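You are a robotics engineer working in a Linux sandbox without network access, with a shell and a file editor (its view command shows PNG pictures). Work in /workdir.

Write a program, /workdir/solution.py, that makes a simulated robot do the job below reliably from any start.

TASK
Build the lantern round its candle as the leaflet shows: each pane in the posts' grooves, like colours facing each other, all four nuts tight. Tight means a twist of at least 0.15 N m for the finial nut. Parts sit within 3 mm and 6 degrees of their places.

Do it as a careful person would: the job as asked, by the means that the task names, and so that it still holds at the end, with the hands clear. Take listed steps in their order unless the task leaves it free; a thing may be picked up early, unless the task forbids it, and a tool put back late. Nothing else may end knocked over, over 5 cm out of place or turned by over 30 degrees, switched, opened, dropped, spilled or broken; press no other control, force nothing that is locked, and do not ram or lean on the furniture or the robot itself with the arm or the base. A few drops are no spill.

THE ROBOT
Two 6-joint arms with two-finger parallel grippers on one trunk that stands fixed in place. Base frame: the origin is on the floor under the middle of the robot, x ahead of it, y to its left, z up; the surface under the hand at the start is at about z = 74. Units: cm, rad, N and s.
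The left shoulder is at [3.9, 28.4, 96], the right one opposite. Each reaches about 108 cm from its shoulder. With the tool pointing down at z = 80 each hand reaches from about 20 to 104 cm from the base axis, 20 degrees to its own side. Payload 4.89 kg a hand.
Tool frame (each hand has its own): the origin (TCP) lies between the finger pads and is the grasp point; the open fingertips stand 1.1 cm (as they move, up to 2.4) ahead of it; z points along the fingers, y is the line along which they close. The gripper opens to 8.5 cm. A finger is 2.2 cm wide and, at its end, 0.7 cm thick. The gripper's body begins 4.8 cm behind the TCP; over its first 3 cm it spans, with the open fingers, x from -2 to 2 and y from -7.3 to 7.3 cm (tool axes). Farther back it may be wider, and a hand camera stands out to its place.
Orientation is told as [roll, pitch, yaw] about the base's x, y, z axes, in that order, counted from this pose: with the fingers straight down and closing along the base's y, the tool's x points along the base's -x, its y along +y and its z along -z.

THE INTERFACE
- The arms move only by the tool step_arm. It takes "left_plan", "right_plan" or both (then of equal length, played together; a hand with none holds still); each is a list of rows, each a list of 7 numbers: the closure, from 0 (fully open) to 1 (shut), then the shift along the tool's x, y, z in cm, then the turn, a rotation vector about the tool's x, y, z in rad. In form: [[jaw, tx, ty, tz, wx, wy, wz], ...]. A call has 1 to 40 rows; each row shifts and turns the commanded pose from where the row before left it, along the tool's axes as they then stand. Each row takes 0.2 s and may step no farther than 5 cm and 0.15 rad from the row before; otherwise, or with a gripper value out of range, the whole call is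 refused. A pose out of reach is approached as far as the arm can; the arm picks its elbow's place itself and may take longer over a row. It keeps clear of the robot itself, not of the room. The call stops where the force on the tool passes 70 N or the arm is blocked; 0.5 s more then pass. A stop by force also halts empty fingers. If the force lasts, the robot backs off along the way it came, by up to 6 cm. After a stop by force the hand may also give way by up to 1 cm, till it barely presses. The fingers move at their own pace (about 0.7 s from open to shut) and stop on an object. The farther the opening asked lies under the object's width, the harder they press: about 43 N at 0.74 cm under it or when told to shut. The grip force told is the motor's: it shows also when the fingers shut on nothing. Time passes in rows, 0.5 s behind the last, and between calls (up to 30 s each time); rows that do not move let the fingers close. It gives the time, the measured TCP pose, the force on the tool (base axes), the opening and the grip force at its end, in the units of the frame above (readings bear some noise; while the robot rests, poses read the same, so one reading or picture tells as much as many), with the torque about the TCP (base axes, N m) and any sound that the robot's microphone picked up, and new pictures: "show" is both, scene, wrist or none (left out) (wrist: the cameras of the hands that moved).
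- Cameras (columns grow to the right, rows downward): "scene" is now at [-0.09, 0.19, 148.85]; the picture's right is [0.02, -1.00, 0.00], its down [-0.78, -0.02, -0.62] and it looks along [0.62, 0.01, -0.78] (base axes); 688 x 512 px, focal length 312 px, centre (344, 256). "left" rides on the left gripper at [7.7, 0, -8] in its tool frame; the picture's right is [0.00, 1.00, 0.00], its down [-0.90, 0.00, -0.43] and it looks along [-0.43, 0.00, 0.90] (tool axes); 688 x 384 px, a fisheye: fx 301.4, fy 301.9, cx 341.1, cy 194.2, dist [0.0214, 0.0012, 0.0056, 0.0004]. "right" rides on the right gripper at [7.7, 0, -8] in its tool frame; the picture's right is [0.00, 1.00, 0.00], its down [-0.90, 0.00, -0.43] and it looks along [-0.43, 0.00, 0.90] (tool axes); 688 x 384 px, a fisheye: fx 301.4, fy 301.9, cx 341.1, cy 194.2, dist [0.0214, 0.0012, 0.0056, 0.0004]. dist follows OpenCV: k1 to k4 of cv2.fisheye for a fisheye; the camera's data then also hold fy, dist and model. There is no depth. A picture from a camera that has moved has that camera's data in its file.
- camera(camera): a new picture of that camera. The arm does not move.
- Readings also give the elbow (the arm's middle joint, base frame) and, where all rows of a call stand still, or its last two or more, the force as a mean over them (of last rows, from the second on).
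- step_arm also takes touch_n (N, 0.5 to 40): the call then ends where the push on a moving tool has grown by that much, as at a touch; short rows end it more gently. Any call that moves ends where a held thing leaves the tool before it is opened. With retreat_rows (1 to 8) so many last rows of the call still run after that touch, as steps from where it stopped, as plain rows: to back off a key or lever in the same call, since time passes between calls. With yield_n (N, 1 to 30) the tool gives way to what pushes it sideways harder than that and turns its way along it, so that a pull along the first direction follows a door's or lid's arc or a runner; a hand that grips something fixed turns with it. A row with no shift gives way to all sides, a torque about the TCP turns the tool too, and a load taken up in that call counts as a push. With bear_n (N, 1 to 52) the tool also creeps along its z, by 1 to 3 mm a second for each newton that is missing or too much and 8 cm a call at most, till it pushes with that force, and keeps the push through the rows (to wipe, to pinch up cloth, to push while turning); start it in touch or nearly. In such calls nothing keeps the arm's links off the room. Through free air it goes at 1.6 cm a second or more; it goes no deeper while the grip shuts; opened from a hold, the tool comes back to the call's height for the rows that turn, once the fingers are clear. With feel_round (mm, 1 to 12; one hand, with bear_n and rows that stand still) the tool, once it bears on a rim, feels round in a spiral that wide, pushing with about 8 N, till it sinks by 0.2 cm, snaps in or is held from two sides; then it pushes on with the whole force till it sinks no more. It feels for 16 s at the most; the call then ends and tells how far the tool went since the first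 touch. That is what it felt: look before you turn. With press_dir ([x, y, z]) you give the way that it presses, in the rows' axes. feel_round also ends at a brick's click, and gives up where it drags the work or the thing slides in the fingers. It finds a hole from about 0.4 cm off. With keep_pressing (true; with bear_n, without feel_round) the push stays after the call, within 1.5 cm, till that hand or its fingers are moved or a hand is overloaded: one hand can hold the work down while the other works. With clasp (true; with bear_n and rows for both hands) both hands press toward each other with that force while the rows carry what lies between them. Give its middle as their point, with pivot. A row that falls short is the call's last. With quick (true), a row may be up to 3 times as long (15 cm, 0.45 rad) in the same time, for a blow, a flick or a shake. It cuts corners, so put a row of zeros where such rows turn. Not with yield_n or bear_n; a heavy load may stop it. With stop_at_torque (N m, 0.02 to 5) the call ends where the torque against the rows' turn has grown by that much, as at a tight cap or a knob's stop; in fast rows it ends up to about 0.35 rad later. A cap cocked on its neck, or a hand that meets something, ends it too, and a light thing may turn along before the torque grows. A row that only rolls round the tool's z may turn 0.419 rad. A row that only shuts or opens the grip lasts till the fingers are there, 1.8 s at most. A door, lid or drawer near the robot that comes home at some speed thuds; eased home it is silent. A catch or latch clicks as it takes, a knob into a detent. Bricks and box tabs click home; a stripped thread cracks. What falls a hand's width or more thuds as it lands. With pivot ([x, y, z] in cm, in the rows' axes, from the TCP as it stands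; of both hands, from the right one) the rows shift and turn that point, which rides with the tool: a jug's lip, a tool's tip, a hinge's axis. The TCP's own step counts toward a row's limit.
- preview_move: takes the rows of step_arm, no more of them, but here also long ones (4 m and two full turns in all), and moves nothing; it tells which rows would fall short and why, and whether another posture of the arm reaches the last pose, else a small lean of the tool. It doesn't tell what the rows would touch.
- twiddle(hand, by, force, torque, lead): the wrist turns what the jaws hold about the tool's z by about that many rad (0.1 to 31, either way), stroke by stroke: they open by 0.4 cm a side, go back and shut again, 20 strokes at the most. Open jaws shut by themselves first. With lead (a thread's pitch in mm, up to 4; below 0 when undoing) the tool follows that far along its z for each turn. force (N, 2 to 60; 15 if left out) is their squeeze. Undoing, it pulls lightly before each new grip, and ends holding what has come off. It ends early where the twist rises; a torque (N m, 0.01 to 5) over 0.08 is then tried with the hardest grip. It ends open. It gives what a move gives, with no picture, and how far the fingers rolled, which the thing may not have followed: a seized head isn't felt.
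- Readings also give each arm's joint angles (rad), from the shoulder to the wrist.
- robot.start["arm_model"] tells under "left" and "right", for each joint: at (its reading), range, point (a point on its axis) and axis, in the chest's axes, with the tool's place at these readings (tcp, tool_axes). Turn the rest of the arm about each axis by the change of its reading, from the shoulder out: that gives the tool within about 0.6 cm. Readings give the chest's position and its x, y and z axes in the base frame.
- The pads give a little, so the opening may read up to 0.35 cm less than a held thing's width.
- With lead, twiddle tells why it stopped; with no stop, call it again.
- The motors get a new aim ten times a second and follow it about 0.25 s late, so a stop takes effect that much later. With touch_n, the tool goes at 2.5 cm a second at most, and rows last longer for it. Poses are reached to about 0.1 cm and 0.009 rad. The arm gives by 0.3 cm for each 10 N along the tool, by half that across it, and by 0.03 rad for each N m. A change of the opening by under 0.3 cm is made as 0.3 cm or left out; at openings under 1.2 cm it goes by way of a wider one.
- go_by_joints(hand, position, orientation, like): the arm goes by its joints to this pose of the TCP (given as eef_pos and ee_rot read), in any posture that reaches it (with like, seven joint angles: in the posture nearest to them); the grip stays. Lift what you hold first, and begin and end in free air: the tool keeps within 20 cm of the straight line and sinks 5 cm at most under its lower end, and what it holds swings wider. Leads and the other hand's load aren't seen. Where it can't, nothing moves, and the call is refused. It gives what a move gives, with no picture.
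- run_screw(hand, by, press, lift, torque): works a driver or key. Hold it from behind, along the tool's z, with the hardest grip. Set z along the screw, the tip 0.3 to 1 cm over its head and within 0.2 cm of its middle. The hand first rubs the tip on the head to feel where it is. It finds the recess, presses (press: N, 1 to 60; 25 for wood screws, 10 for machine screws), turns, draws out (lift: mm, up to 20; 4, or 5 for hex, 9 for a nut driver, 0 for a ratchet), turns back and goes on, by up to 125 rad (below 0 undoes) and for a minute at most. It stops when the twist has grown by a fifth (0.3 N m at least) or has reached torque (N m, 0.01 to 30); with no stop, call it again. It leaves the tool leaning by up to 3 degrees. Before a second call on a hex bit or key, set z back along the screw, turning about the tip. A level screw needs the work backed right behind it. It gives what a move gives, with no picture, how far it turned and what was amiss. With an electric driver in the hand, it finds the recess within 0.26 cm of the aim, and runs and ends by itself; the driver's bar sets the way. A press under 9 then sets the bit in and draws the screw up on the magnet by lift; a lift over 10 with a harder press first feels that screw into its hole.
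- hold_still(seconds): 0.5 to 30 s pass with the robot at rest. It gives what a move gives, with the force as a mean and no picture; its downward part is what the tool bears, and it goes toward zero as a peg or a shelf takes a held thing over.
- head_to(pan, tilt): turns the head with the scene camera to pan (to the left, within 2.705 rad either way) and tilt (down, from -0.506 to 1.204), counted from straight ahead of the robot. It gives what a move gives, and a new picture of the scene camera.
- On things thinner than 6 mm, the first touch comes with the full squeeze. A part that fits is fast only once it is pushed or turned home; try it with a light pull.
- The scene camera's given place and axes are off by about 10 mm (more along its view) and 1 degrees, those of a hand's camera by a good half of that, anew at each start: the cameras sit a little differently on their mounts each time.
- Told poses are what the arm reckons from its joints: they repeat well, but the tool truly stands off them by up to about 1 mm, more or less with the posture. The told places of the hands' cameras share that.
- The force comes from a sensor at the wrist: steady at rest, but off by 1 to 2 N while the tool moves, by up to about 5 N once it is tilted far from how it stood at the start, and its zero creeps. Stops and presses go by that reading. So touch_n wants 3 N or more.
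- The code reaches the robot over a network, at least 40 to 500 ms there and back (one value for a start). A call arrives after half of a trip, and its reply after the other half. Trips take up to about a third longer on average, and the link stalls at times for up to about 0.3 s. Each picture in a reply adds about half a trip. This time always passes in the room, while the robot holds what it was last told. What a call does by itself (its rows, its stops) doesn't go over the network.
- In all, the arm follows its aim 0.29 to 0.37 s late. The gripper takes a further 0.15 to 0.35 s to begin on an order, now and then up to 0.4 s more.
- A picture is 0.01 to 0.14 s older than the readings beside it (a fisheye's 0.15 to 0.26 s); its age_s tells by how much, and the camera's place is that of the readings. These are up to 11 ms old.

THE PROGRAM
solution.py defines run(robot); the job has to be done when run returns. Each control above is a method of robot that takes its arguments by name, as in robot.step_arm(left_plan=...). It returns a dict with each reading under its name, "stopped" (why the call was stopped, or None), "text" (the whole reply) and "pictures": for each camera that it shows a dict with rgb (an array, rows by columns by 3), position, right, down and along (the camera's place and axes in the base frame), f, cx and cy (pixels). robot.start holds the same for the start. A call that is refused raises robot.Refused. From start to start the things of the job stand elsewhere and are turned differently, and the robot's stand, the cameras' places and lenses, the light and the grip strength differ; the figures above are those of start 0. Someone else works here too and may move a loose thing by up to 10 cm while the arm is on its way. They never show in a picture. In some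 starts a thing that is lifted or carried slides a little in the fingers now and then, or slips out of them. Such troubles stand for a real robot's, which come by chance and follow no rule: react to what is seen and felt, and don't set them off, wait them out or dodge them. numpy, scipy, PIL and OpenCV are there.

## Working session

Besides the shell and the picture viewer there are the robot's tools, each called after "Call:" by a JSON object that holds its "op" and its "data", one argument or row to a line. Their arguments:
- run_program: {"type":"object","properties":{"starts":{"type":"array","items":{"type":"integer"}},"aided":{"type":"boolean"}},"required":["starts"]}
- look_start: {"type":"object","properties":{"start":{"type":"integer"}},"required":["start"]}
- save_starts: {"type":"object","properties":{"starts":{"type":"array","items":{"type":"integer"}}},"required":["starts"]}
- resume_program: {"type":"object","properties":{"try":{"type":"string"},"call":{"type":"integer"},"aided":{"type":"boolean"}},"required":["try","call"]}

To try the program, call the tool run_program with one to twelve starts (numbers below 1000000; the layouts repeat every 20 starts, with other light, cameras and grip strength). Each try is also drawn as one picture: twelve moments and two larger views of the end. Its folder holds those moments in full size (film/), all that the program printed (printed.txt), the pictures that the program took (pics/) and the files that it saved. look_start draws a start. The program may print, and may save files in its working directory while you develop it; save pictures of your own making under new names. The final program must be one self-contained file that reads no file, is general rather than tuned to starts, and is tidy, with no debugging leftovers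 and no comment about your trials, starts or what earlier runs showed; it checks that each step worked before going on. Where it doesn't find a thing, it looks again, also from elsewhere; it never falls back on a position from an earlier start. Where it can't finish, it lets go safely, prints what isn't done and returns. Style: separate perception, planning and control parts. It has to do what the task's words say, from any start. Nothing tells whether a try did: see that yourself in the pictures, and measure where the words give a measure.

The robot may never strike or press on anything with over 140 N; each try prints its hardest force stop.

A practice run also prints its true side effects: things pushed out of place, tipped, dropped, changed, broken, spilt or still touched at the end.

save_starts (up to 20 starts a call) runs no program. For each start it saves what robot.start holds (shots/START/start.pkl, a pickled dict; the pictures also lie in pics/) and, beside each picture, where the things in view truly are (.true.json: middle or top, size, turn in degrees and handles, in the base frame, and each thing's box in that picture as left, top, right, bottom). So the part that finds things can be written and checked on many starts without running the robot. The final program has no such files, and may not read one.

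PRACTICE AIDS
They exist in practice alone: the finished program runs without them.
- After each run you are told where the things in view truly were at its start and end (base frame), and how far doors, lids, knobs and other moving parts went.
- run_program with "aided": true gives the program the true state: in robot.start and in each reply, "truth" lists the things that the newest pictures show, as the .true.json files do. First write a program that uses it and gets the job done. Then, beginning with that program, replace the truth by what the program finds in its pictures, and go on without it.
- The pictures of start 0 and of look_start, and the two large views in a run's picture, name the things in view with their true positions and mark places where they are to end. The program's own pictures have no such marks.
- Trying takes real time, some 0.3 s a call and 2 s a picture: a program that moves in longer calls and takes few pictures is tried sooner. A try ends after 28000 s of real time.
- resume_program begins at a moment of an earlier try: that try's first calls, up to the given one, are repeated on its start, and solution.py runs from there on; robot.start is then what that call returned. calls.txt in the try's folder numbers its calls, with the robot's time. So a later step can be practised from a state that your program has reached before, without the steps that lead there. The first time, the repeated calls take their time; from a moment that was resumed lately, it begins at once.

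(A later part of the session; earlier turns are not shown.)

```bash
cd /workdir && cat src/a_geometry.py src/e_control.py src/f_screw.py
```

```text
"""Builds the leaded lantern: candle, posts, panes, roof and nuts, in the leaflet's order.

Units are cm, rad and N. A pose is a 4 x 4 matrix. A part's own frame has its
origin in the middle of its foot, with z up.
"""
from collections import Counter
from dataclasses import dataclass, replace
from functools import cache, partial
from itertools import product

import cv2
import numpy as np
from scipy.ndimage import gaussian_filter1d
from scipy.spatial.transform import Rotation

# =============================================================================
# The kit, the hand and geometry helpers
# =============================================================================

QUARTER = np.pi / 2
UP = np.array([0, 0, 1.0])

BASE_HALF, BASE_FLOOR, BASE_RIM = 6.9, 1.2, 1.1
RING_INNER, RING_OUTER, RING_TOP = 2.32, 2.61, 1.85
ROD_OFFSET, ROD_RADIUS, ROD_TOP = 5.2, 0.3, 13.4
CANDLE_RADIUS, CANDLE_HEIGHT = 2.2, 5.45
POST_HALF, POST_HEIGHT, BORE_RADIUS = 1.0, 11.0, 0.35
GROOVE_PLAY = 0.11
PANE_HALF, PANE_SKIN, PANE_HEIGHT, PANE_BEVEL = 4.5, 0.15, 10.8, 0.2
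ROOF_HALF, ROOF_PLATE, ROOF_HOLE = 6.6, 0.3, 0.4
DOME_RADIUS, DOME_BRIM = 3.55, 1.1
KNOB_RADIUS, KNOB_BRIM, KNOB_TOP = 1.8, 4.0, 4.2
NUT_RADIUS, NUT_COLLAR, NUT_HEIGHT = 1.3, 1.3, 2.2
CAP_RADIUS, CAP_BRIM = 0.82, 1.75
NUT_TIPPED = (-0.68, 0.98)          # slope and middle's height of a nut that rests on collar and cap
BOARD_HALF, BOARD_TOP, PEG_TOP, PEG_OFFSET = 6.0, 1.4, 3.0, 3.3
RACK_HALF, RACK_FLOOR, RACK_TOP, RACK_SLOTS = (5.0, 8.0), 0.8, 3.4, (-6, -2, 2, 6)
LEAFLET_HALF, LEAFLET_DEPTH, LEAFLET_HEIGHT = 21.0, 19.3, 26.5

FULL_OPENING = 8.5
FINGERS_DOWN = np.diag([-1.0, 1.0, -1.0])


def pose(position=(0, 0, 0), axes=None):
    result = np.eye(4)
    result[:3, 3] = position
    if axes is not None:
        result[:3, :3] = axes
    return result


def rotation(vector):
    return cv2.Rodrigues(np.asarray(vector, float))[0]


def rotation_vector(axes):
    return Rotation.from_matrix(axes[:3, :3]).as_rotvec()


def upright(position, yaw=0.0):
    return pose(position, rotation([0, 0, yaw]))


def lying(position, yaw, slope=0.0):
    """A toppled part's frame: its y is level, and its z points toward yaw and rises by slope."""
    return pose(position, rotation([0, 0, yaw]) @ rotation([0, QUARTER - slope, 0]))


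def tool_pose(position, yaw=0.0, tilt=0.0):
    """Fingers down, turned by yaw, and leaning away from the hand's camera by tilt."""
    return pose(position, rotation([0, 0, yaw]) @ rotation([0, -tilt, 0]) @ FINGERS_DOWN)


def inverse(frame):
    return pose(-frame[:3, :3].T @ frame[:3, 3], frame[:3, :3].T)


def carry_points(frame, points):
    return np.asarray(points, float) @ frame[:3, :3].T + frame[:3, 3]


def shifted(frame, offset):
    return pose(frame[:3, 3] + offset, frame[:3, :3])


def raised(frame, height):
    return shifted(frame, [0, 0, height])


def at_height(frame, z):
    return raised(frame, z - frame[2, 3])


def nudged(frame, step):
    """The frame shifted by step[:3] and turned by step[3:], both in its own axes."""
    return frame @ pose(step[:3], rotation(step[3:]))


def yaw_of(frame):
    """The turn about the vertical, read from the y axis so that it also suits a leaning tool."""
    return np.arctan2(-frame[0, 1], frame[1, 1])


def lean_of(frame):
    return np.arccos(min(1.0, abs(frame[2, 2])))


def wrapped(angle, period=2 * np.pi):
    return (angle + period / 2) % period - period / 2


def gap(first, second):
    """The distance between two frames, seen from above."""
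    return float(np.hypot(*(first[:2, 3] - second[:2, 3])))


def corner_shift(first, second):
    """How far the farthest of the rods' places shifts between two frames."""
    rods = corners(ROD_OFFSET)
    return float(np.linalg.norm(carry_points(first, rods) - carry_points(second, rods), axis=1).max())


@dataclass
class Solid:
    """A block that stands on its frame, with its upright edges rounded by radius."""
    frame: np.ndarray
    half: tuple
    height: float
    radius: float = 0.0

    @property
    def top(self):
        rises = self.frame[2]
        return (rises[3] + max(0, self.height * rises[2])
                + np.abs(rises[:2]) @ self.half + self.radius * np.hypot(*rises[:2]))

    def moved(self, frame):
        return Solid(frame @ self.frame, self.half, self.height, self.radius)

    def distance(self, points):
        """How far each point lies outside; below zero within."""
        local = carry_points(inverse(self.frame), points)
        flat = np.abs(local[..., :2]) - self.half
        side = np.linalg.norm(np.maximum(flat, 0), axis=-1) + np.minimum(flat.max(-1), 0) - self.radius
        end = np.abs(local[..., 2] - self.height / 2) - self.height / 2
        return np.hypot(np.maximum(side, 0), np.maximum(end, 0)) + np.minimum(np.maximum(side, end), 0)

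    def hides(self, eye, points):
        """Which points lie behind the solid, seen from the eye."""
        back, half = inverse(self.frame @ pose([0, 0, self.height / 2])), np.add(self.half, 0.9 * self.radius)
        return crosses_box(carry_points(back, eye), carry_points(back, points), np.append(half, self.height / 2))

    def skin(self, spacing=0.7):
        """Points all over the surface."""
        spans = [(-half - self.radius, half + self.radius) for half in self.half] + [(0, self.height)]
        axes = [np.linspace(low, high, int(np.ceil((high - low) / spacing)) + 1) for low, high in spans]
        points = np.stack(np.meshgrid(*axes, indexing="ij"), -1)
        outer = np.ones(points.shape[:3], bool)
        outer[1:-1, 1:-1, 1:-1] = False
        points = points[outer]
        core = np.clip(points[:, :2], np.negative(self.half), self.half)
        out = points[:, :2] - core
        points[:, :2] = core + out * np.minimum(1, self.radius / (np.linalg.norm(out, axis=1, keepdims=True) + 1e-9))
        return carry_points(self.frame, points)


def crosses_box(start, ends, half):
    """Whether each line from start to an end passes through the box of these half sizes round the origin."""
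    way = ends - start
    way = np.where(np.abs(way) < 1e-9, 1e-9, way)
    first, second = (-half - start) / way, (half - start) / way
    enter, leave = np.minimum(first, second).max(-1), np.maximum(first, second).min(-1)
    return (enter < leave) & (enter < 1) & (leave > 0)


def block(half_x, half_y, height, foot=(0, 0, 0)):
    return Solid(pose(foot), (half_x, half_y), height)


def cylinder(radius, height, foot=(0, 0, 0)):
    return Solid(pose(foot), (0, 0), height, radius)


def corners(offset):
    return [(x * offset, y * offset, 0) for x, y in ((1, 1), (-1, 1), (-1, -1), (1, -1))]


SHAPES = {
    "base": [block(BASE_HALF, BASE_HALF, BASE_FLOOR), *(cylinder(ROD_RADIUS, ROD_TOP, at) for at in corners(ROD_OFFSET))],
    "candle": [cylinder(CANDLE_RADIUS, CANDLE_HEIGHT)],
    "post": [block(POST_HALF, POST_HALF, POST_HEIGHT)],
    "pane": [block(PANE_HALF, PANE_SKIN, PANE_HEIGHT)],
    "roof": [block(ROOF_HALF, ROOF_HALF, ROOF_PLATE), cylinder(DOME_RADIUS, DOME_BRIM), cylinder(KNOB_RADIUS, KNOB_TOP)],
    "nut": [cylinder(NUT_RADIUS, NUT_HEIGHT)],
    "board": [block(BOARD_HALF, BOARD_HALF, BOARD_TOP), *(cylinder(ROD_RADIUS, PEG_TOP, at) for at in corners(PEG_OFFSET))],
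    "rack": [block(*RACK_HALF, RACK_TOP)],
    "leaflet": [block(3, LEAFLET_HALF, np.hypot(LEAFLET_DEPTH, LEAFLET_HEIGHT), (3, 0, 0))
                .moved(pose(axes=rotation([0, np.arctan2(LEAFLET_DEPTH, LEAFLET_HEIGHT), 0])))],
}
PLATES = ("base", "board", "rack", "roof")


@dataclass(eq=False)
class Thing:
    kind: str
    pose: np.ndarray
    colour: str = ""

    @property
    def name(self):
        return f"{self.colour} {self.kind}".strip()

    @property
    def solids(self):
        return [solid.moved(self.pose) for solid in SHAPES[self.kind]]

    @property
    def top(self):
        return max(solid.top for solid in self.solids)

    @property
    def toppled(self):
        return self.pose[2, 2] < np.cos(0.15)

    def end_for_end(self):
        return Thing(self.kind, self.pose @ pose(SHAPES[self.kind][0].height * UP, rotation([np.pi, 0, 0])))


def table_under(things):
    return next(thing.pose[2, 3] for thing in things if thing.kind == "base")


def ground_under(things, point):
    """The height of the table, or of the plate that lies on it or over it at this point."""
    plates = [thing.solids[0] for thing in things if thing.kind in PLATES]
    return max([table_under(things)] + [plate.top for plate in plates
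                                        if plate.distance([*point[:2], plate.top - 0.1]) < 0])


def fingertip(opening):
    """How far the fingertips stand ahead of the TCP."""
    return 1.1 + 5.4 * (np.sqrt(1 - ((opening / 2 - 0.5) / 5.715) ** 2) - 0.755)


def hand_boxes(opening):
    """The gripper as (middle, half sizes) boxes in the tool frame."""
    tip, half = fingertip(opening), opening / 2
    boxes = [((0, 0, -6.3), (2.0, 7.3 - 0.15 * (FULL_OPENING - opening), 1.5))]
    for side in (-1, 1):
        boxes.append(((0, side * (half + 0.4), tip - 1.0), (1.1, 0.4, 1.0)))
        boxes.append(((0, side * (half + 0.7), tip - 3.0), (1.15, 0.7, 1.0)))
        boxes.append(((0, side * (half + 1.9), (tip - 8.6) / 2), (1.9, 1.6, (tip + 1.0) / 2)))
    return [(np.array(middle, float), np.array(size)) for middle, size in boxes]


_PITCH = np.radians(25.5)
NOMINAL_MOUNT = pose([7.7, 0, -8], np.array([[0, 1, 0],
                                             [-np.cos(_PITCH), 0, -np.sin(_PITCH)],
                                             [-np.sin(_PITCH), 0, np.cos(_PITCH)]]).T)
from d_plan import *
# =============================================================================
# Control: one arm
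# =============================================================================


class Setback(Exception):
    """A step didn't work out, and is to be tried anew after a fresh look."""


class Arm:
    """Moves one hand through poses, grips, and takes the hand's pictures."""

    STILL = [0.0] * 6

    def __init__(self, robot, side):
        self.robot, self.side = robot, side
        self.reach = Reach(robot.start, side)
        self.mount, self.wood = NOMINAL_MOUNT, None
        self.reading = robot.start
        self.aim = self.pose
        self.jaw = 0.0
        self.held = None            # the thing in the fingers, posed in the tool's frame

    @property
    def pose(self):
        axes = Rotation.from_euler("xyz", self.reading[self.side + "_ee_rot"]).as_matrix()
        return pose(self.reading[self.side + "_eef_pos"], axes @ FINGERS_DOWN)

    @property
    def opening(self):
        return self.reading[self.side + "_width"]

    @property
    def force(self):
        return np.array(self.reading.get(self.side + "_mean force", self.reading[self.side + "_ft_force"]))

    @property
    def twist(self):
        return self.reading[self.side + "_moment"][2]

    @property
    def wrist_angle(self):
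        return self.reading[self.side + "_joint angles"][-1]

    @property
    def load_pose(self):
        return self.pose @ self.held.pose

    def height_over(self, goal):
        """How far the load's foot is above the goal."""
        return self.load_pose[2, 3] - goal[2, 3]

    def send(self, rows, **options):
        """Plays rows. Returns why the call was stopped, or None."""
        plan = [[float(value) for value in (self.jaw, *row)] for row in rows]
        self.reading = self.robot.step_arm(**{self.side + "_plan": plan}, **options)
        self.aim = self.pose
        self.check_hold()
        return self.reading["stopped"]

    def check_hold(self):
        if self.held and self.opening < HANDLING[self.held.kind].width[0] - 0.03:
            name, self.held = self.held.name, None
            raise Setback(f"the {name} left the {self.side} hand")

    def follow(self, *targets, stride=4.0, **options):
        """Goes through the targets. Returns why it stopped early, or None."""
        frames = [self.aim]
        for target in targets:
            frames += self.reach.path(frames[-1], target, stride)
        steps = [inverse(before) @ after for before, after in zip(frames, frames[1:])]
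        rows = [[*step[:3, 3], *rotation_vector(step)] for step in steps] + [self.STILL] * 2
        for first in range(0, len(rows), 40):
            stopped = self.send(rows[first:first + 40], **options)
            if stopped:
                return stopped
        self.aim = frames[-1]
        return None

    def move(self, *targets, stride=4.0):
        """Goes through free air."""
        for _ in range(3):
            stopped = self.follow(*targets, stride=stride)
            if stopped:
                raise Setback(f"the {self.side} hand was stopped: {stopped}")
            miss = inverse(self.aim) @ self.pose
            if np.linalg.norm(miss[:3, 3]) < 0.12 and np.linalg.norm(rotation_vector(miss)) < 0.012:
                return
            self.aim, targets = self.pose, targets[-1:]
        if np.linalg.norm(miss[:3, 3]) > 0.5:
            raise Setback(f"the {self.side} hand fell short of its aim")

    def travel(self, target, height):
        """Goes up to the height, across, and down to the target."""
        ends = [self.reach.within(at_height(frame, max(height, frame[2, 3])), SPARE_REACH) for frame in (self.aim, target)]
        self.move(*[frame for frame, end in zip(ends, (self.aim, target)) if frame[2, 3] > end[2, 3] + 0.05], target)

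    def feel(self, target, force=5.0, stride=0.45):
        """Goes slowly to the target. True if it touched something on the way."""
        return self.follow(target, stride=stride, touch_n=force) is not None

    def centre_load(self, goal):
        """Takes out what the arm missed in landing, so that the load's foot is right over the goal."""
        for _ in range(3):
            miss = (goal[:3, 3] - self.load_pose[:3, 3]) * [1, 1, 0]
            if np.abs(miss).max() < 0.035:
                return
            self.follow(shifted(self.aim, miss))

    def grip(self, opening):
        aim, self.jaw = self.aim, float(np.clip(1 - opening / FULL_OPENING, 0, 1))
        if not self.send([self.STILL]):
            self.aim = aim

    def release(self, opening):
        self.held = None
        self.grip(opening)

    def look(self):
        picture = self.robot.camera(camera=self.side)["pictures"][self.side]
        view = View(picture, self.pose[:3, 3], self.mount, self.opening)
        view.wood = self.wood
        return view

    def loaded(self, view):
        """The view, with what the hand's load hides left out."""
        view.load = [solid.moved(view.tool) for solid in self.held.solids] if self.held else []
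        return view
from e_control import *
# =============================================================================
# Control: screwing a nut on
# =============================================================================


class Screwing:
    """Screws one nut down its rod, stroke by stroke, and counts how far it has turned."""

    WOUND_UP, ROLL_STEP, STROKE_STEPS = 2.5, 0.4, 13
    PITCH, LEAST_TURN = 0.1, 30.0
    SNUG, TIGHT, TIGHT_ENOUGH = 0.12, 0.3, 0.22
    CLEAR = 3.4

    def __init__(self, arm):
        self.arm, self.turned = arm, 0.0

    def wound_up(self, position):
        """The upright tool at this position, with the wrist turned back for a stroke."""
        return self.arm.reach.upright_tool(position, self.WOUND_UP)

    def stroke(self, lead=0.0, **options):
        """Turns clockwise as far as the wrist goes. True if the twist stopped it."""
        arm, before = self.arm, self.arm.wrist_angle
        row = [0, 0, lead * self.ROLL_STEP / (2 * np.pi), 0, 0, self.ROLL_STEP]
        stopped = arm.send([row] * self.STROKE_STEPS + [arm.STILL], stop_at_torque=self.SNUG, **options)
        print("      stroke", round(arm.wrist_angle - before, 2), arm.pose[:3, 3], arm.force, arm.twist, arm.opening, stopped) #DBG
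        self.turned += abs(arm.wrist_angle - before)
        return stopped is not None

    def start(self):
        """Lowers the nut from just over the rod's tip, gives it a first turn, and tries it with a light pull."""
        arm, self.turned = self.arm, 0.0
        if not arm.feel(raised(arm.aim, -1.0), 3, 0.1):
            raise Setback("the nut didn't meet its rod")
        print("      nut touch", arm.load_pose[:3, 3]) #DBG
        self.stroke(bear_n=3)
        arm.move(raised(arm.aim, 0.1))
        caught = arm.feel(raised(arm.aim, 0.4), 3, 0.05)
        print("      pull", caught, arm.pose[:3, 3], arm.force) #DBG
        if not caught:
            raise Setback("the nut hasn't caught its thread")

    def grip_anew(self, tool):
        """Lets go of the nut, turns to the tool pose and grips again. Returns the twist read with open fingers."""
        arm = self.arm
        arm.release(self.CLEAR)
        back = arm.reach.unwound_yaw(tool) - arm.reach.unwound_yaw(arm.pose)
        count = int(abs(back) / self.ROLL_STEP) + 1
        arm.send([[0, 0, 0, 0, 0, -back / count]] * count + [arm.STILL])
        arm.move(tool)
        idle = arm.twist
        arm.grip(0)
        if arm.opening < HANDLING["nut"].width[0]:
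            raise Setback("the nut isn't on its rod")
        return idle

    def tighten(self, position):
        """Turns on in small steps. True once the nut holds against the twist; pads that slip round it give less."""
        arm = self.arm
        idle = self.grip_anew(arm.reach.upright_tool(position, 1.5))
        for step in range(30):
            arm.send([[0, 0, 0, 0, 0, 0.03]] * 2 + [arm.STILL] * 2)
            print("      tighten", round(arm.twist - idle, 2), end="") #DBG
            if abs(arm.twist - idle) >= (self.TIGHT if step < 14 else self.TIGHT_ENOUGH):
                return True
        return False

    def finish(self, position):
        """Runs the nut down, with the TCP at the position, tightens it and lets go."""
        for _ in range(14):
            self.grip_anew(self.wound_up(position))
            if self.stroke(self.PITCH) and self.turned > self.LEAST_TURN and self.tighten(position):
                print("\n      turned", self.turned) #DBG
                self.arm.release(self.CLEAR)
                return
        raise Setback("the nut doesn't come tight")
```

```bash
cd /workdir && cat src/b_fit.py src/c_measure.py
```

```text
from a_geometry import *
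# =============================================================================
# Perception: cameras and the fitting of edge models
# =============================================================================

IMAGE_CIRCLE = 330


class View:
    """A picture of a hand's fisheye camera, with the poses of tool and camera."""

    def __init__(self, picture, tcp, mount, opening):
        self.rgb = picture["rgb"].astype(np.float32)
        self.focal = np.array([picture["f"], picture["fy"]])
        self.centre = np.array([picture["cx"], picture["cy"]])
        self.dist = picture["dist"]
        left, _, right = np.linalg.svd(np.column_stack([picture[k] for k in ("right", "down", "along")]))
        self.tool = pose(tcp, left @ right @ NOMINAL_MOUNT[:3, :3].T)
        self.camera = self.tool @ mount
        self.opening = opening
        self.load = []              # solids in the hand that block the view
        self.wood = None            # the table's tint in this camera

    @property
    def eye(self):
        return self.camera[:3, 3]

    def _bend(self, angle):
        return 1 + sum(k * angle ** (2 * n + 2) for n, k in enumerate(self.dist))

    def pixels(self, local):
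        """Where points, given in the camera's frame, show in the picture."""
        radius = np.maximum(np.hypot(local[..., 0], local[..., 1]), 1e-9)
        angle = np.minimum(np.arctan2(radius, local[..., 2]), 1.6)
        return local[..., :2] * (angle * self._bend(angle) / radius)[..., None] * self.focal + self.centre

    def project(self, points):
        return self.pixels(carry_points(inverse(self.camera), points))

    def rays(self, pixels):
        flat = (np.asarray(pixels, float) - self.centre) / self.focal
        bent = angle = np.maximum(np.linalg.norm(flat, axis=-1), 1e-9)
        for _ in range(6):
            angle = bent / self._bend(np.minimum(angle, 1.4))
        local = np.concatenate([flat * (np.sin(angle) / bent)[..., None], np.cos(angle)[..., None]], -1)
        return local @ self.camera[:3, :3].T

    def sees(self, points):
        """Which points are in the picture and not behind the hand's own fingers or load."""
        pixels, (rows, columns) = self.project(points), self.rgb.shape[:2]
        seen = ((pixels > 4) & (pixels < [columns - 4, rows - 4])).all(-1)
        seen &= np.linalg.norm(pixels - self.centre, axis=-1) < IMAGE_CIRCLE
        back = inverse(self.tool)
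        eye, ends = carry_points(back, self.eye), carry_points(back, points)
        for middle, half in hand_boxes(self.opening):
            seen &= ~crosses_box(eye - middle, ends - middle, half + 0.06)
        for solid in self.load:
            seen &= ~solid.hides(self.eye, points)
        return seen

    def colours(self, pixels):
        return resample(self.rgb, pixels)


def resample(image, pixels):
    grid = np.asarray(pixels, np.float32).reshape(len(pixels), -1, 2)
    values = cv2.remap(image, grid, None, cv2.INTER_CUBIC, borderMode=cv2.BORDER_REPLICATE)
    return values.reshape(np.shape(pixels)[:-1] + image.shape[2:])


GAMMA = 2.2

# How an edge's inner side differs from its outer side, as a direction in RGB.
ANY = np.zeros(3)
DARKER = -np.array([0.75, 0.6, 0.28])
BRASSY = np.array([0.75, 0.55, -0.37])
YELLOW = np.array([0.35, 0.2, -0.91])
AMBER = np.array([0.7, 0.0, -0.7])
VIOLET = np.array([0.2, -0.8, 0.57])


class Edges:
    """Points along a part's edges: place, direction, outward side, contrast and name of each."""

    def __init__(self):
        self.rows, self.names = np.zeros((0, 4, 3)), np.zeros(0, "U8")

    def add(self, name, points, along, outward, contrast):
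        self.rows = np.concatenate([self.rows, np.stack(np.broadcast_arrays(points, along, outward, contrast), 1)])
        self.names = np.concatenate([self.names, [name] * len(points)])

    def line(self, name, start, end, outward, contrast, spacing, margin=0.12):
        start, end = np.array(start, float), np.array(end, float)
        length = np.linalg.norm(end - start)
        steps = np.linspace(margin, length - margin, max(2, round(length / spacing)))[:, None]
        along = (end - start) / length
        self.add(name, start + steps * along, along, np.array(outward, float), contrast)

    def circle(self, name, middle, radius, contrast, count, eye=None, facing=None):
        """With facing 1 or -1, only the arc that is turned to the eye or away from it."""
        angles = np.linspace(0, 2 * np.pi, count, endpoint=False)
        outward = np.stack([np.cos(angles), np.sin(angles), 0 * angles], 1)
        if facing:
            outward = outward[facing * (outward @ (eye - middle) - radius) > 0]
        self.add(name, middle + radius * outward, np.cross([0, 0, 1], outward), outward, contrast)

    def flanks(self, name, radius, low, high, eye, contrast, spacing):
        """The two outlines of an upright cylinder."""
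        distance = np.hypot(*eye[:2])
        if distance > 1.5 * radius:
            for side in (-1, 1):
                angle = np.arctan2(eye[1], eye[0]) + side * np.arccos(radius / distance)
                out = np.array([np.cos(angle), np.sin(angle), 0])
                self.line(name, radius * out + [0, 0, low], radius * out + [0, 0, high], out, contrast, spacing)


def box_sides(half_x, half_y):
    """For each side of an upright box: its normal, its direction, its distance and its half length."""
    for quarter in range(4):
        axes = rotation([0, 0, quarter * QUARTER])
        depth, half = (half_x, half_y) if quarter % 2 == 0 else (half_y, half_x)
        yield axes[:, 0], axes[:, 1], depth, half


def box_flanks(edges, half_x, half_y, low, high, eye, contrast, spacing):
    """The upright edges of a box that bound it against what lies behind."""
    for x in (-half_x, half_x):
        for y in (-half_y, half_y):
            if ((eye[0] - x) * x > 0) != ((eye[1] - y) * y > 0):
                out = np.cross([0, 0, 1], eye - [x, y, 0])
                out *= np.sign(out @ [x, y, 0]) / np.linalg.norm(out)
                edges.line("flank", [x, y, low], [x, y, high], out, contrast, spacing)


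def base_edges(eye):
    edges = Edges()
    for out, along, depth, half in box_sides(BASE_HALF, BASE_HALF):
        if eye @ out < depth + 0.3:
            middle = out * depth + UP * BASE_RIM
            edges.line("plate", middle - along * half, middle + along * half, out, DARKER, 0.55, 0.6)
    edges.circle("ring", UP * RING_TOP, RING_OUTER, BRASSY, 48, eye, -1)
    edges.circle("ring", UP * RING_TOP, RING_INNER, -BRASSY, 48, eye, 1)
    return edges


def candle_edges(eye):
    edges = Edges()
    for height, way in ((CANDLE_HEIGHT, 1), (0, -1)):
        edges.circle("brim", UP * height, CANDLE_RADIUS, ANY, 48, eye, None if (eye[2] - height) * way > 3 else 1)
    edges.flanks("flank", CANDLE_RADIUS, 0, CANDLE_HEIGHT, eye, ANY, 0.3)
    return edges


def post_edges(eye):
    edges = Edges()
    for height, way in ((POST_HEIGHT, 1), (0, -1)):
        end_shows = (eye[2] - height) * way > 2
        if end_shows:
            edges.circle("bore", UP * height, BORE_RADIUS, DARKER, 20)
        for (out, along, depth, half), side in product(box_sides(POST_HALF, POST_HALF), (-1, 1)):
            if end_shows or eye @ out > depth + 1:
                middle = out * depth + UP * height
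                edges.line("rim", middle + side * along * 0.2, middle + side * along * half, out, ANY, 0.16)
    box_flanks(edges, POST_HALF, POST_HALF, 0.2, POST_HEIGHT - 0.2, eye, ANY, 0.45)
    return edges


def pane_edges(eye, tint):
    """A pane's four corners are cut off, so that an end that faces the eye shows two edges at its top."""
    edges, inner = Edges(), PANE_HALF - PANE_BEVEL
    for side in (-1, 1):
        out, foot = np.array([0, side, 0]), np.array([[inner, side * PANE_SKIN, 0], [-inner, side * PANE_SKIN, 0]])
        faces_eye = eye @ out > PANE_SKIN + 0.5
        edges.line("side", *(foot + UP * PANE_HEIGHT), out, ANY if faces_eye else tint, 0.4, 0.2)
        if faces_eye:
            edges.line("foot", *foot, out, tint, 0.4, 0.2)
        out, across = np.array([side, 0, 0]), np.array([0, PANE_SKIN, 0])
        upper, lower = inner * out + UP * PANE_HEIGHT, PANE_HALF * out + UP * (PANE_HEIGHT - PANE_BEVEL)
        if eye @ out > PANE_HALF + 0.5:
            ends = [(upper, ANY), (lower, ANY), (PANE_HALF * out + UP * PANE_BEVEL, tint)]
        else:
            ends = [(lower if (eye - upper) @ (out + UP) > 0 else upper, tint)]
        for middle, contrast in ends:
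            edges.line("end", middle - across, middle + across, out, contrast, 0.02)
    box_flanks(edges, PANE_HALF, PANE_SKIN, 0.2, PANE_HEIGHT - 0.2, eye, tint, 0.5)
    return edges


def roof_edges(eye):
    edges = Edges()
    for out, along, depth, half in box_sides(ROOF_HALF, ROOF_HALF):
        middle = out * depth + UP * (ROOF_PLATE if eye @ out < depth else 0)
        edges.line("plate", middle - along * half, middle + along * half, out, DARKER, 0.45, 0.4)
    edges.circle("dome", UP * DOME_BRIM, DOME_RADIUS, -DARKER, 48, eye, 1)
    edges.circle("knob", UP * KNOB_BRIM, KNOB_RADIUS, BRASSY, 32, eye, -1)
    return edges


def nut_edges(eye):
    """The outline of collar and cap, and the bore if it shows."""
    edges = Edges()
    for height, way in ((0, -1), (NUT_COLLAR, 1)):
        edges.circle("collar", UP * height, NUT_RADIUS, YELLOW, 40, eye, -1 if (eye[2] - height) * way > 0 else 1)
    edges.flanks("flank", NUT_RADIUS, 0, NUT_COLLAR, eye, YELLOW, 0.2)
    edges.circle("cap", UP * CAP_BRIM, CAP_RADIUS, YELLOW, 24, eye, -1 if eye[2] > CAP_BRIM else 1)
    if eye[2] < -0.3 * np.hypot(*eye[:2]):
        edges.circle("bore", UP * 0, ROD_RADIUS, DARKER, 12)
    collar, cap = (cylinder(radius, height).distance for radius, height in ((NUT_RADIUS, NUT_COLLAR), (CAP_RADIUS, CAP_BRIM)))
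    lines = edges.rows[:, :1] + np.linspace(-2, 2, 17)[:, None] * eye / np.linalg.norm(eye)
    outer = (np.minimum(collar(lines), cap(lines)).min(1) > -0.05) | (edges.names == "bore")
    edges.rows, edges.names = edges.rows[outer], edges.names[outer]
    return edges


def find_steps(view, pixels, normals, contrasts, reach):
    """For each pixel, the offset along its normal to the nearest fitting step in colour, and its strength."""
    offsets = np.arange(-reach - 2, reach + 2.01, 0.25)
    sideways = normals[:, ::-1] * [-1, 1]
    grid = (pixels[:, None, None] + offsets[:, None, None] * normals[:, None, None]
            + np.array([-1.2, 0, 1.2])[:, None] * sideways[:, None, None])
    profiles = np.maximum(view.colours(grid).mean(2), 0) + 1
    if reach < 2:                                   # a lens blurs light, not pixel values
        level = profiles.mean(1, keepdims=True)
        profiles = level * (profiles / level) ** GAMMA / GAMMA
    fall = -4 * gaussian_filter1d(profiles, 2.8, axis=1, order=1, mode="nearest")
    slope = np.where(contrasts.any(1)[:, None], np.einsum("nsc,nc->ns", fall, contrasts),
                     np.linalg.norm(fall, axis=2))
    peaks = (slope >= np.roll(slope, 1, 1)) & (slope > np.roll(slope, -1, 1)) & (np.abs(offsets) <= reach)
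    merit = np.sqrt(np.maximum(slope, 0)) * peaks * np.exp(-0.5 * (offsets / (reach + 0.5)) ** 2)
    rows, best = np.arange(len(pixels)), np.clip(merit.argmax(1), 2, len(offsets) - 3)
    before, top, after = (slope[rows, best + step] for step in (-2, 0, 2))
    fine = np.clip(0.5 * (before - after) / np.minimum(before - 2 * top + after, -1e-6), -1, 1)
    return offsets[best] + 0.5 * fine, np.where(merit[rows, best] > 0, top, 0)


@dataclass
class Fit:
    """A fitted pose, and for each point that was in view its edge's name and whether it was met."""
    pose: np.ndarray
    mount_step: np.ndarray
    names: np.ndarray
    met: np.ndarray

    def share(self, *names):
        chosen = np.isin(self.names, names) if names else np.ones(len(self.met), bool)
        return float(self.met[chosen].mean()) if chosen.sum() >= 2 else 0.0


def match_edges(view, camera, place, model, reach, hidden):
    """Model points with the pixels at which their edges show, the edges' normals and their strength."""
    local = inverse(camera) @ place
    edges = model(inverse(local)[:3, 3])
    world = carry_points(place, edges.rows[:, 0])
    keep = view.sees(world)
    if hidden:
        keep &= ~hidden(view, world)
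    points, along, outward, contrasts = edges.rows[keep].transpose(1, 0, 2)
    if not len(points):
        return points, np.zeros((0, 2)), np.zeros((0, 2)), np.zeros(0), edges.names[keep]
    pixels, ahead, outside = (view.pixels(carry_points(local, points + 0.01 * way)) for way in (0, along, outward))
    normals = (ahead - pixels)[:, ::-1] * [-1, 1]
    normals *= np.where(((outside - pixels) * normals).sum(1) < 0, -1, 1)[:, None]
    normals /= np.linalg.norm(normals, axis=1, keepdims=True) + 1e-12
    offsets, strength = find_steps(view, pixels, normals, contrasts, reach)
    return points, pixels + offsets[:, None] * normals, normals, strength, edges.names[keep]


def fit_edges(views, model, start, spread, reaches=(6, 3, 1.5, 1.5), mount_spread=(0,) * 6, hidden=None,
              pivot=(0, 0, 0)):
    """Moves a model from its start pose until its edges lie on those in the views.

    spread tells how far each shift and turn about the pivot may be off (0 holds it);
    mount_spread does the same for the camera on its hand.
    """
    spread = np.array([*spread, *mount_spread], float)
    free, step = np.flatnonzero(spread), np.zeros(12)

    def poses(step):
        place = nudged(start @ pose(pivot), step[:6]) @ inverse(pose(pivot))
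        return place, [nudged(view.camera, step[6:]) for view in views]

    def misses(step):
        place, cameras = poses(step)
        return np.concatenate([
            ((view.pixels(carry_points(inverse(camera) @ place, points)) - pixels) * normals).sum(1)
            for view, camera, (points, pixels, normals, _, _) in zip(views, cameras, matches)])

    for reach in reaches:
        place, cameras = poses(step)
        matches = [match_edges(view, camera, place, model, reach, hidden) for view, camera in zip(views, cameras)]
        strength = np.concatenate([match[3] for match in matches])
        trust = np.clip((strength - 1.5) / 8, 0, 1) / 0.5 ** 2
        for softness in (0.6 * reach, 0.3 * reach, 0.25 * reach):
            miss = misses(step)
            slopes = np.stack([(misses(step + 1e-4 * np.eye(12)[n]) - miss) / 1e-4 for n in free], 1)
            weighted = slopes.T * trust / (1 + (miss / softness) ** 2)
            prior = 1 / spread[free] ** 2
            step[free] -= np.linalg.solve(weighted @ slopes + np.diag(prior), weighted @ miss + prior * step[free])
    met = (np.abs(misses(step)) < 1.3) & (strength > 2.5)
    return Fit(poses(step)[0], step[6:], np.concatenate([match[4] for match in matches]), met)


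def calibrate(views, base):
    """The base's pose and the camera's true mount, from one hand's views of the base."""
    fit = fit_edges(views, base_edges, base, (2, 2, 0.15, 0, 0, 0.1), (16, 10, 5, 2.5, 1.5, 1.5),
                    mount_spread=(0.6, 0.6, 0.6, 0.015, 0.015, 0.015))
    return fit, nudged(inverse(views[0].tool) @ views[0].camera, fit.mount_step)
from c_find import *
# =============================================================================
# Perception: measuring things from close by
# =============================================================================

EDGES = {"base": base_edges, "candle": candle_edges, "post": post_edges, "roof": roof_edges, "nut": nut_edges,
         "amber pane": lambda eye: pane_edges(eye, AMBER), "violet pane": lambda eye: pane_edges(eye, VIOLET)}
ROUND = ("candle", "nut")
SOUND = 0.7


def hidden_by(things, eye, points):
    hidden = np.zeros(len(points), bool)
    for thing in things:
        for solid in thing.solids:
            hidden |= solid.hides(eye, points)
    return hidden


def group_edges(members, screens=()):
    """One edge model for things whose poses are given in a common frame; the screens only hide edges."""
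    def model(eye):
        edges = Edges()
        for member in members:
            own = EDGES[member.name](carry_points(inverse(member.pose), eye))
            own.rows[:, :3] = own.rows[:, :3] @ member.pose[:3, :3].T
            own.rows[:, 0] += member.pose[:3, 3]
            others = [other for other in (*members, *screens) if other is not member]
            keep = ~hidden_by(others, eye, own.rows[:, 0] + 0.02 * UP)
            edges.rows = np.concatenate([edges.rows, own.rows[keep]])
            edges.names = np.concatenate([edges.names, own.names[keep]])
        return edges
    return model


def soundness(fit):
    """The share of the edges that were met. Of a pane, which is seen edge on, the top's sides and ends tell most."""
    return (fit.share() + fit.share("side") + fit.share("end")) / 3 if "end" in fit.names else fit.share()


def best_fit(views, model, start, spread, trials, others=()):
    """Fits from the start pose and, unless that is convincing, also from the start nudged by each trial."""
    def fit(trial):
        return fit_edges(views, model, nudged(start, np.array(trial, float)), spread, (10, 6, 3, 1.5, 1.5),
                         hidden=lambda view, points: hidden_by(others, view.eye, points))

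    best = fit([0] * 6)
    return best if soundness(best) > 0.92 else max([best, *map(fit, trials)], key=soundness)


def fit_resting(view, thing, others, leeway):
    """Fits a thing that stands or lies within about the leeway of its supposed place.

    Returns how well that bears it out, and its pose. A pane may lean in its slot.
    """
    frame = upright(thing.pose[:3, 3], yaw_of(thing.pose))
    member = Thing(thing.kind, inverse(frame) @ thing.pose, thing.colour)
    lean, turn = 0.06 * (thing.kind == "pane"), 0 if thing.kind in ROUND and lean_of(thing.pose) < 0.15 else 0.16
    trials = [(*at, 0, 0, 0) for at in corners(0.7 * leeway)]
    if thing.kind == "post" and not thing.toppled:
        trials += [(0, 0, 0, 0, 0, yaw * leeway) for yaw in (-1.2, -0.6, 0.6, 1.2)]
    fit = best_fit([view], group_edges([member]), frame, leeway * np.array([1, 1, 0, lean, 0, turn]), trials, others)
    return soundness(fit), fit.pose @ member.pose


def measure_resting(view, thing, others, leeway=0.5):
    """Where a thing stands or lies that is near its supposed place, or None."""
    merit, found = fit_resting(view, thing, others, leeway)
    print(f"      {'toppled' if thing.toppled else 'standing'} {thing.name}: {merit:.2f}", P(inverse(thing.pose) @ found)[[0, 1, 3, 5]]) #DBG
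    return found if merit > SOUND else None


def nut_rests(spot):
    """The ways in which a nut can lie on a spot: on its collar, or on collar and cap."""
    return [lying(spot + height * UP, yaw, slope) @ pose(-NUT_HEIGHT / 2 * UP)
            for slope, height in ((0, NUT_RADIUS), NUT_TIPPED) for yaw in np.arange(8) * QUARTER / 2]


def nut_attitude(view, nut, others):
    """A nut's pose, whether it stands or has toppled."""
    spot = carry_points(nut.pose, NUT_HEIGHT / 2 * UP)
    spot[2] = ground_under(others, spot)
    merit, standing = fit_resting(view, Thing("nut", upright(spot)), others, 0.5)
    if merit > 0.9:
        return standing
    fits = [fit_resting(view, Thing("nut", rest), others, 0.5) for rest in nut_rests(spot)]
    print("      attitude", round(merit, 2), round(max(fit[0] for fit in fits[:8]), 2), round(max(fit[0] for fit in fits[8:]), 2)) #DBG
    return max((merit + 0.05, standing), *fits, key=lambda fit: fit[0])[1]


def wick_on_top(view, candle):
    """Whether a speck shows in the middle of a standing candle's top."""
    x, y = np.meshgrid(*[np.linspace(-1.2, 1.2, 49)] * 2)
    disc = carry_points(candle.pose, np.stack([x, y, np.full_like(x, CANDLE_HEIGHT + 0.2)], -1))
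    light = tints(view.colours(view.project(disc)))[..., 2]
    specks = np.abs(cv2.GaussianBlur(light, (0, 0), 1) - cv2.GaussianBlur(light, (0, 0), 4))
    print("      speck", round(specks[np.hypot(x, y) < 0.6].max() / specks[np.hypot(x, y) > 0.7].mean(), 1)) #DBG
    return specks[np.hypot(x, y) < 0.6].max() > 6 * specks[np.hypot(x, y) > 0.7].mean()


def wick_ahead(views, candle):
    """A lying candle's pose, turned end for end if the wick sticks out more plainly at its foot."""
    def plainness(frame):
        stub = carry_points(frame, np.outer(CANDLE_HEIGHT + np.linspace(0.3, 0.7, 5), UP))
        across = stub + np.linspace(-0.55, 0.55, 23)[:, None, None] * np.cross(frame[:3, 2], UP)
        total = 0.0
        for view in views:
            light = tints(view.colours(view.project(across)))[..., 2]
            left, middle, right = light[:-12], light[6:-6], light[12:]
            total += (np.abs(2 * middle - left - right) - np.abs(left - right)).mean(1).max() * view.sees(stub).all()
        print("      wick", round(total, 2), end="") #DBG
        return total

    return max(candle.pose, candle.end_for_end().pose, key=plainness)


def fit_guess(views, guess, others):
    """Fits a guess at a thing in all directions. Returns how well that bears it out, and the thing."""
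    middle = SHAPES[guess.kind][0].height / 2 * UP
    views = sorted(views, key=lambda view: np.linalg.norm(view.eye - guess.pose[:3, 3]))[:8]
    spread = (0.7, 0.7, 0.7, 0.15, 0.15, 0 if guess.kind in ROUND else 0.25)
    fit = fit_edges(views, EDGES[guess.name], guess.pose, spread, (12, 8, 5, 3, 1.5, 1.5), pivot=middle,
                    hidden=lambda view, points: hidden_by(others, view.eye, points))
    sunk = table_under(others) - SHAPES[guess.kind][0].moved(fit.pose).skin()[:, 2].min()
    print(f"        {guess.name}: {fit.share():.2f} {len(fit.met)} {sunk:.2f}", carry_points(fit.pose, middle), fit.pose[:3, 2]) #DBG
    return fit.met.sum() / (len(fit.met) + 40) - max(sunk - 0.3, 0), Thing(guess.kind, raised(fit.pose, max(sunk, 0)))


def find_stray(views, kind, guesses, others, fell_at):
    """The post or candle that has fallen, or None. The end that lies nearer to where it fell is taken for its foot."""
    merit, thing = max((fit_guess(views, Thing(kind, guess), others) for guess in guesses), key=lambda fit: fit[0])
    if merit < 0.6:
        return None
    if not thing.toppled:
        return Thing(kind, upright(thing.pose[:3, 3], yaw_of(thing.pose)))
    return min(thing, thing.end_for_end(), key=lambda way: gap(way.pose, fell_at))


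def measure_turn(views, post, things):
    """By how much a post that stands among the things is turned from this pose."""
    others = [thing for thing in things if thing.kind != "post" or gap(thing.pose, post) > 1]
    fit = fit_edges(views, post_edges, post, (0.06, 0.06, 0, 0, 0, 0.15),
                    hidden=lambda view, points: hidden_by(others, view.eye, points))
    return yaw_of(inverse(post) @ fit.pose)


def grooves_ahead(views, frame):
    """The post's frame, turned so that the grooves face its x and y, and how clear that is."""
    notch = np.array([[0.66, 0, POST_HEIGHT], [0.76, 0, POST_HEIGHT], [0.86, 0, POST_HEIGHT]])
    depth = np.zeros(4)
    for quarter in range(4):
        side = frame @ upright([0, 0, 0], quarter * QUARTER)
        for view in views:
            middle, left, right = (tints(view.colours(view.project(carry_points(side, notch + [0, y, 0]))))
                                   for y in (0, 0.55, -0.55))
            depth[quarter] += min(np.linalg.norm(middle - flank, axis=1).mean() for flank in (left, right)) / len(views)
    first = int(np.argmax(depth + np.roll(depth, -1)))
    grooved, plain = np.roll(depth, -first).reshape(2, 2)
    return frame @ upright([0, 0, 0], first * QUARTER), float(grooved.min() - plain.max())


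def between_pads(change, spins):
    """The part of a change, in the tool's axes, that a thing clamped between two flat pads can make."""
    return pose(change[:3, 3] * [1, 0, 1], rotation(rotation_vector(change) * [0, 1, spins]))


def fit_held(view, held, drop):
    """Fits a thing, given in the tool's frame, that has sunk in the fingers by about the drop.

    Returns how well that bears it out, and the drop found.
    """
    frame = upright(view.tool[:3, 3], yaw_of(view.tool))
    model = group_edges([Thing(held.kind, inverse(frame) @ view.tool @ held.pose, held.colour)])
    fit = fit_edges([view], model, raised(frame, -drop), (0.03, 0.06, 0.15, 0.005, 0.003, 0.005), (6, 3, 1.5))
    return soundness(fit), frame[2, 3] - fit.pose[2, 3]


def measure_drop(view, held):
    """How far a thing has sunk in the fingers, or None if it has shifted in some other way."""
    merit, drop = fit_held(view, held, 0)
    print(f"      held {held.name}: {merit:.2f} {drop:.2f}") #DBG
    if merit < 0.8:
        deeper = max(fit_held(view, held, guess) for guess in np.arange(0.3, 4, 0.3))
        print(f"      SLID {held.name}: {deeper[0]:.2f} {deeper[1]:.2f}") #DBG
        if deeper[0] > max(0.8, merit + 0.1):
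            merit, drop = deeper
    return drop * (drop > 0.15) if merit > 0.6 else None


def has_sunk(view, held, drop):
    """Whether a thing has rather sunk in the fingers by this drop than not at all."""
    print(f"      sunk {held.name} {drop:.2f}?", fit_held(view, held, drop), fit_held(view, held, 0)) #DBG
    return max(fit_held(view, held, guess) for guess in (0, drop))[1] > drop - 0.3


def fit_lantern(views, base, parts, others, leeway):
    """Fits the base, with the posts and roof that are on it so far. The parts' poses count from the base."""
    rigid = [Thing("base", pose())] + [part for part in parts if part.kind in ("post", "roof")]
    model = group_edges(rigid, [part for part in parts if part not in rigid])
    return fit_edges(views, model, base, (leeway, leeway, 0, 0, 0, 0.1 * leeway), (4 + 8 * leeway, 5, 2.5, 1.5, 1.5),
                     hidden=lambda view, points: hidden_by(others, view.eye, points))


def P(T): return np.r_[T[:3,3],rotation_vector(T)] #DBG
```

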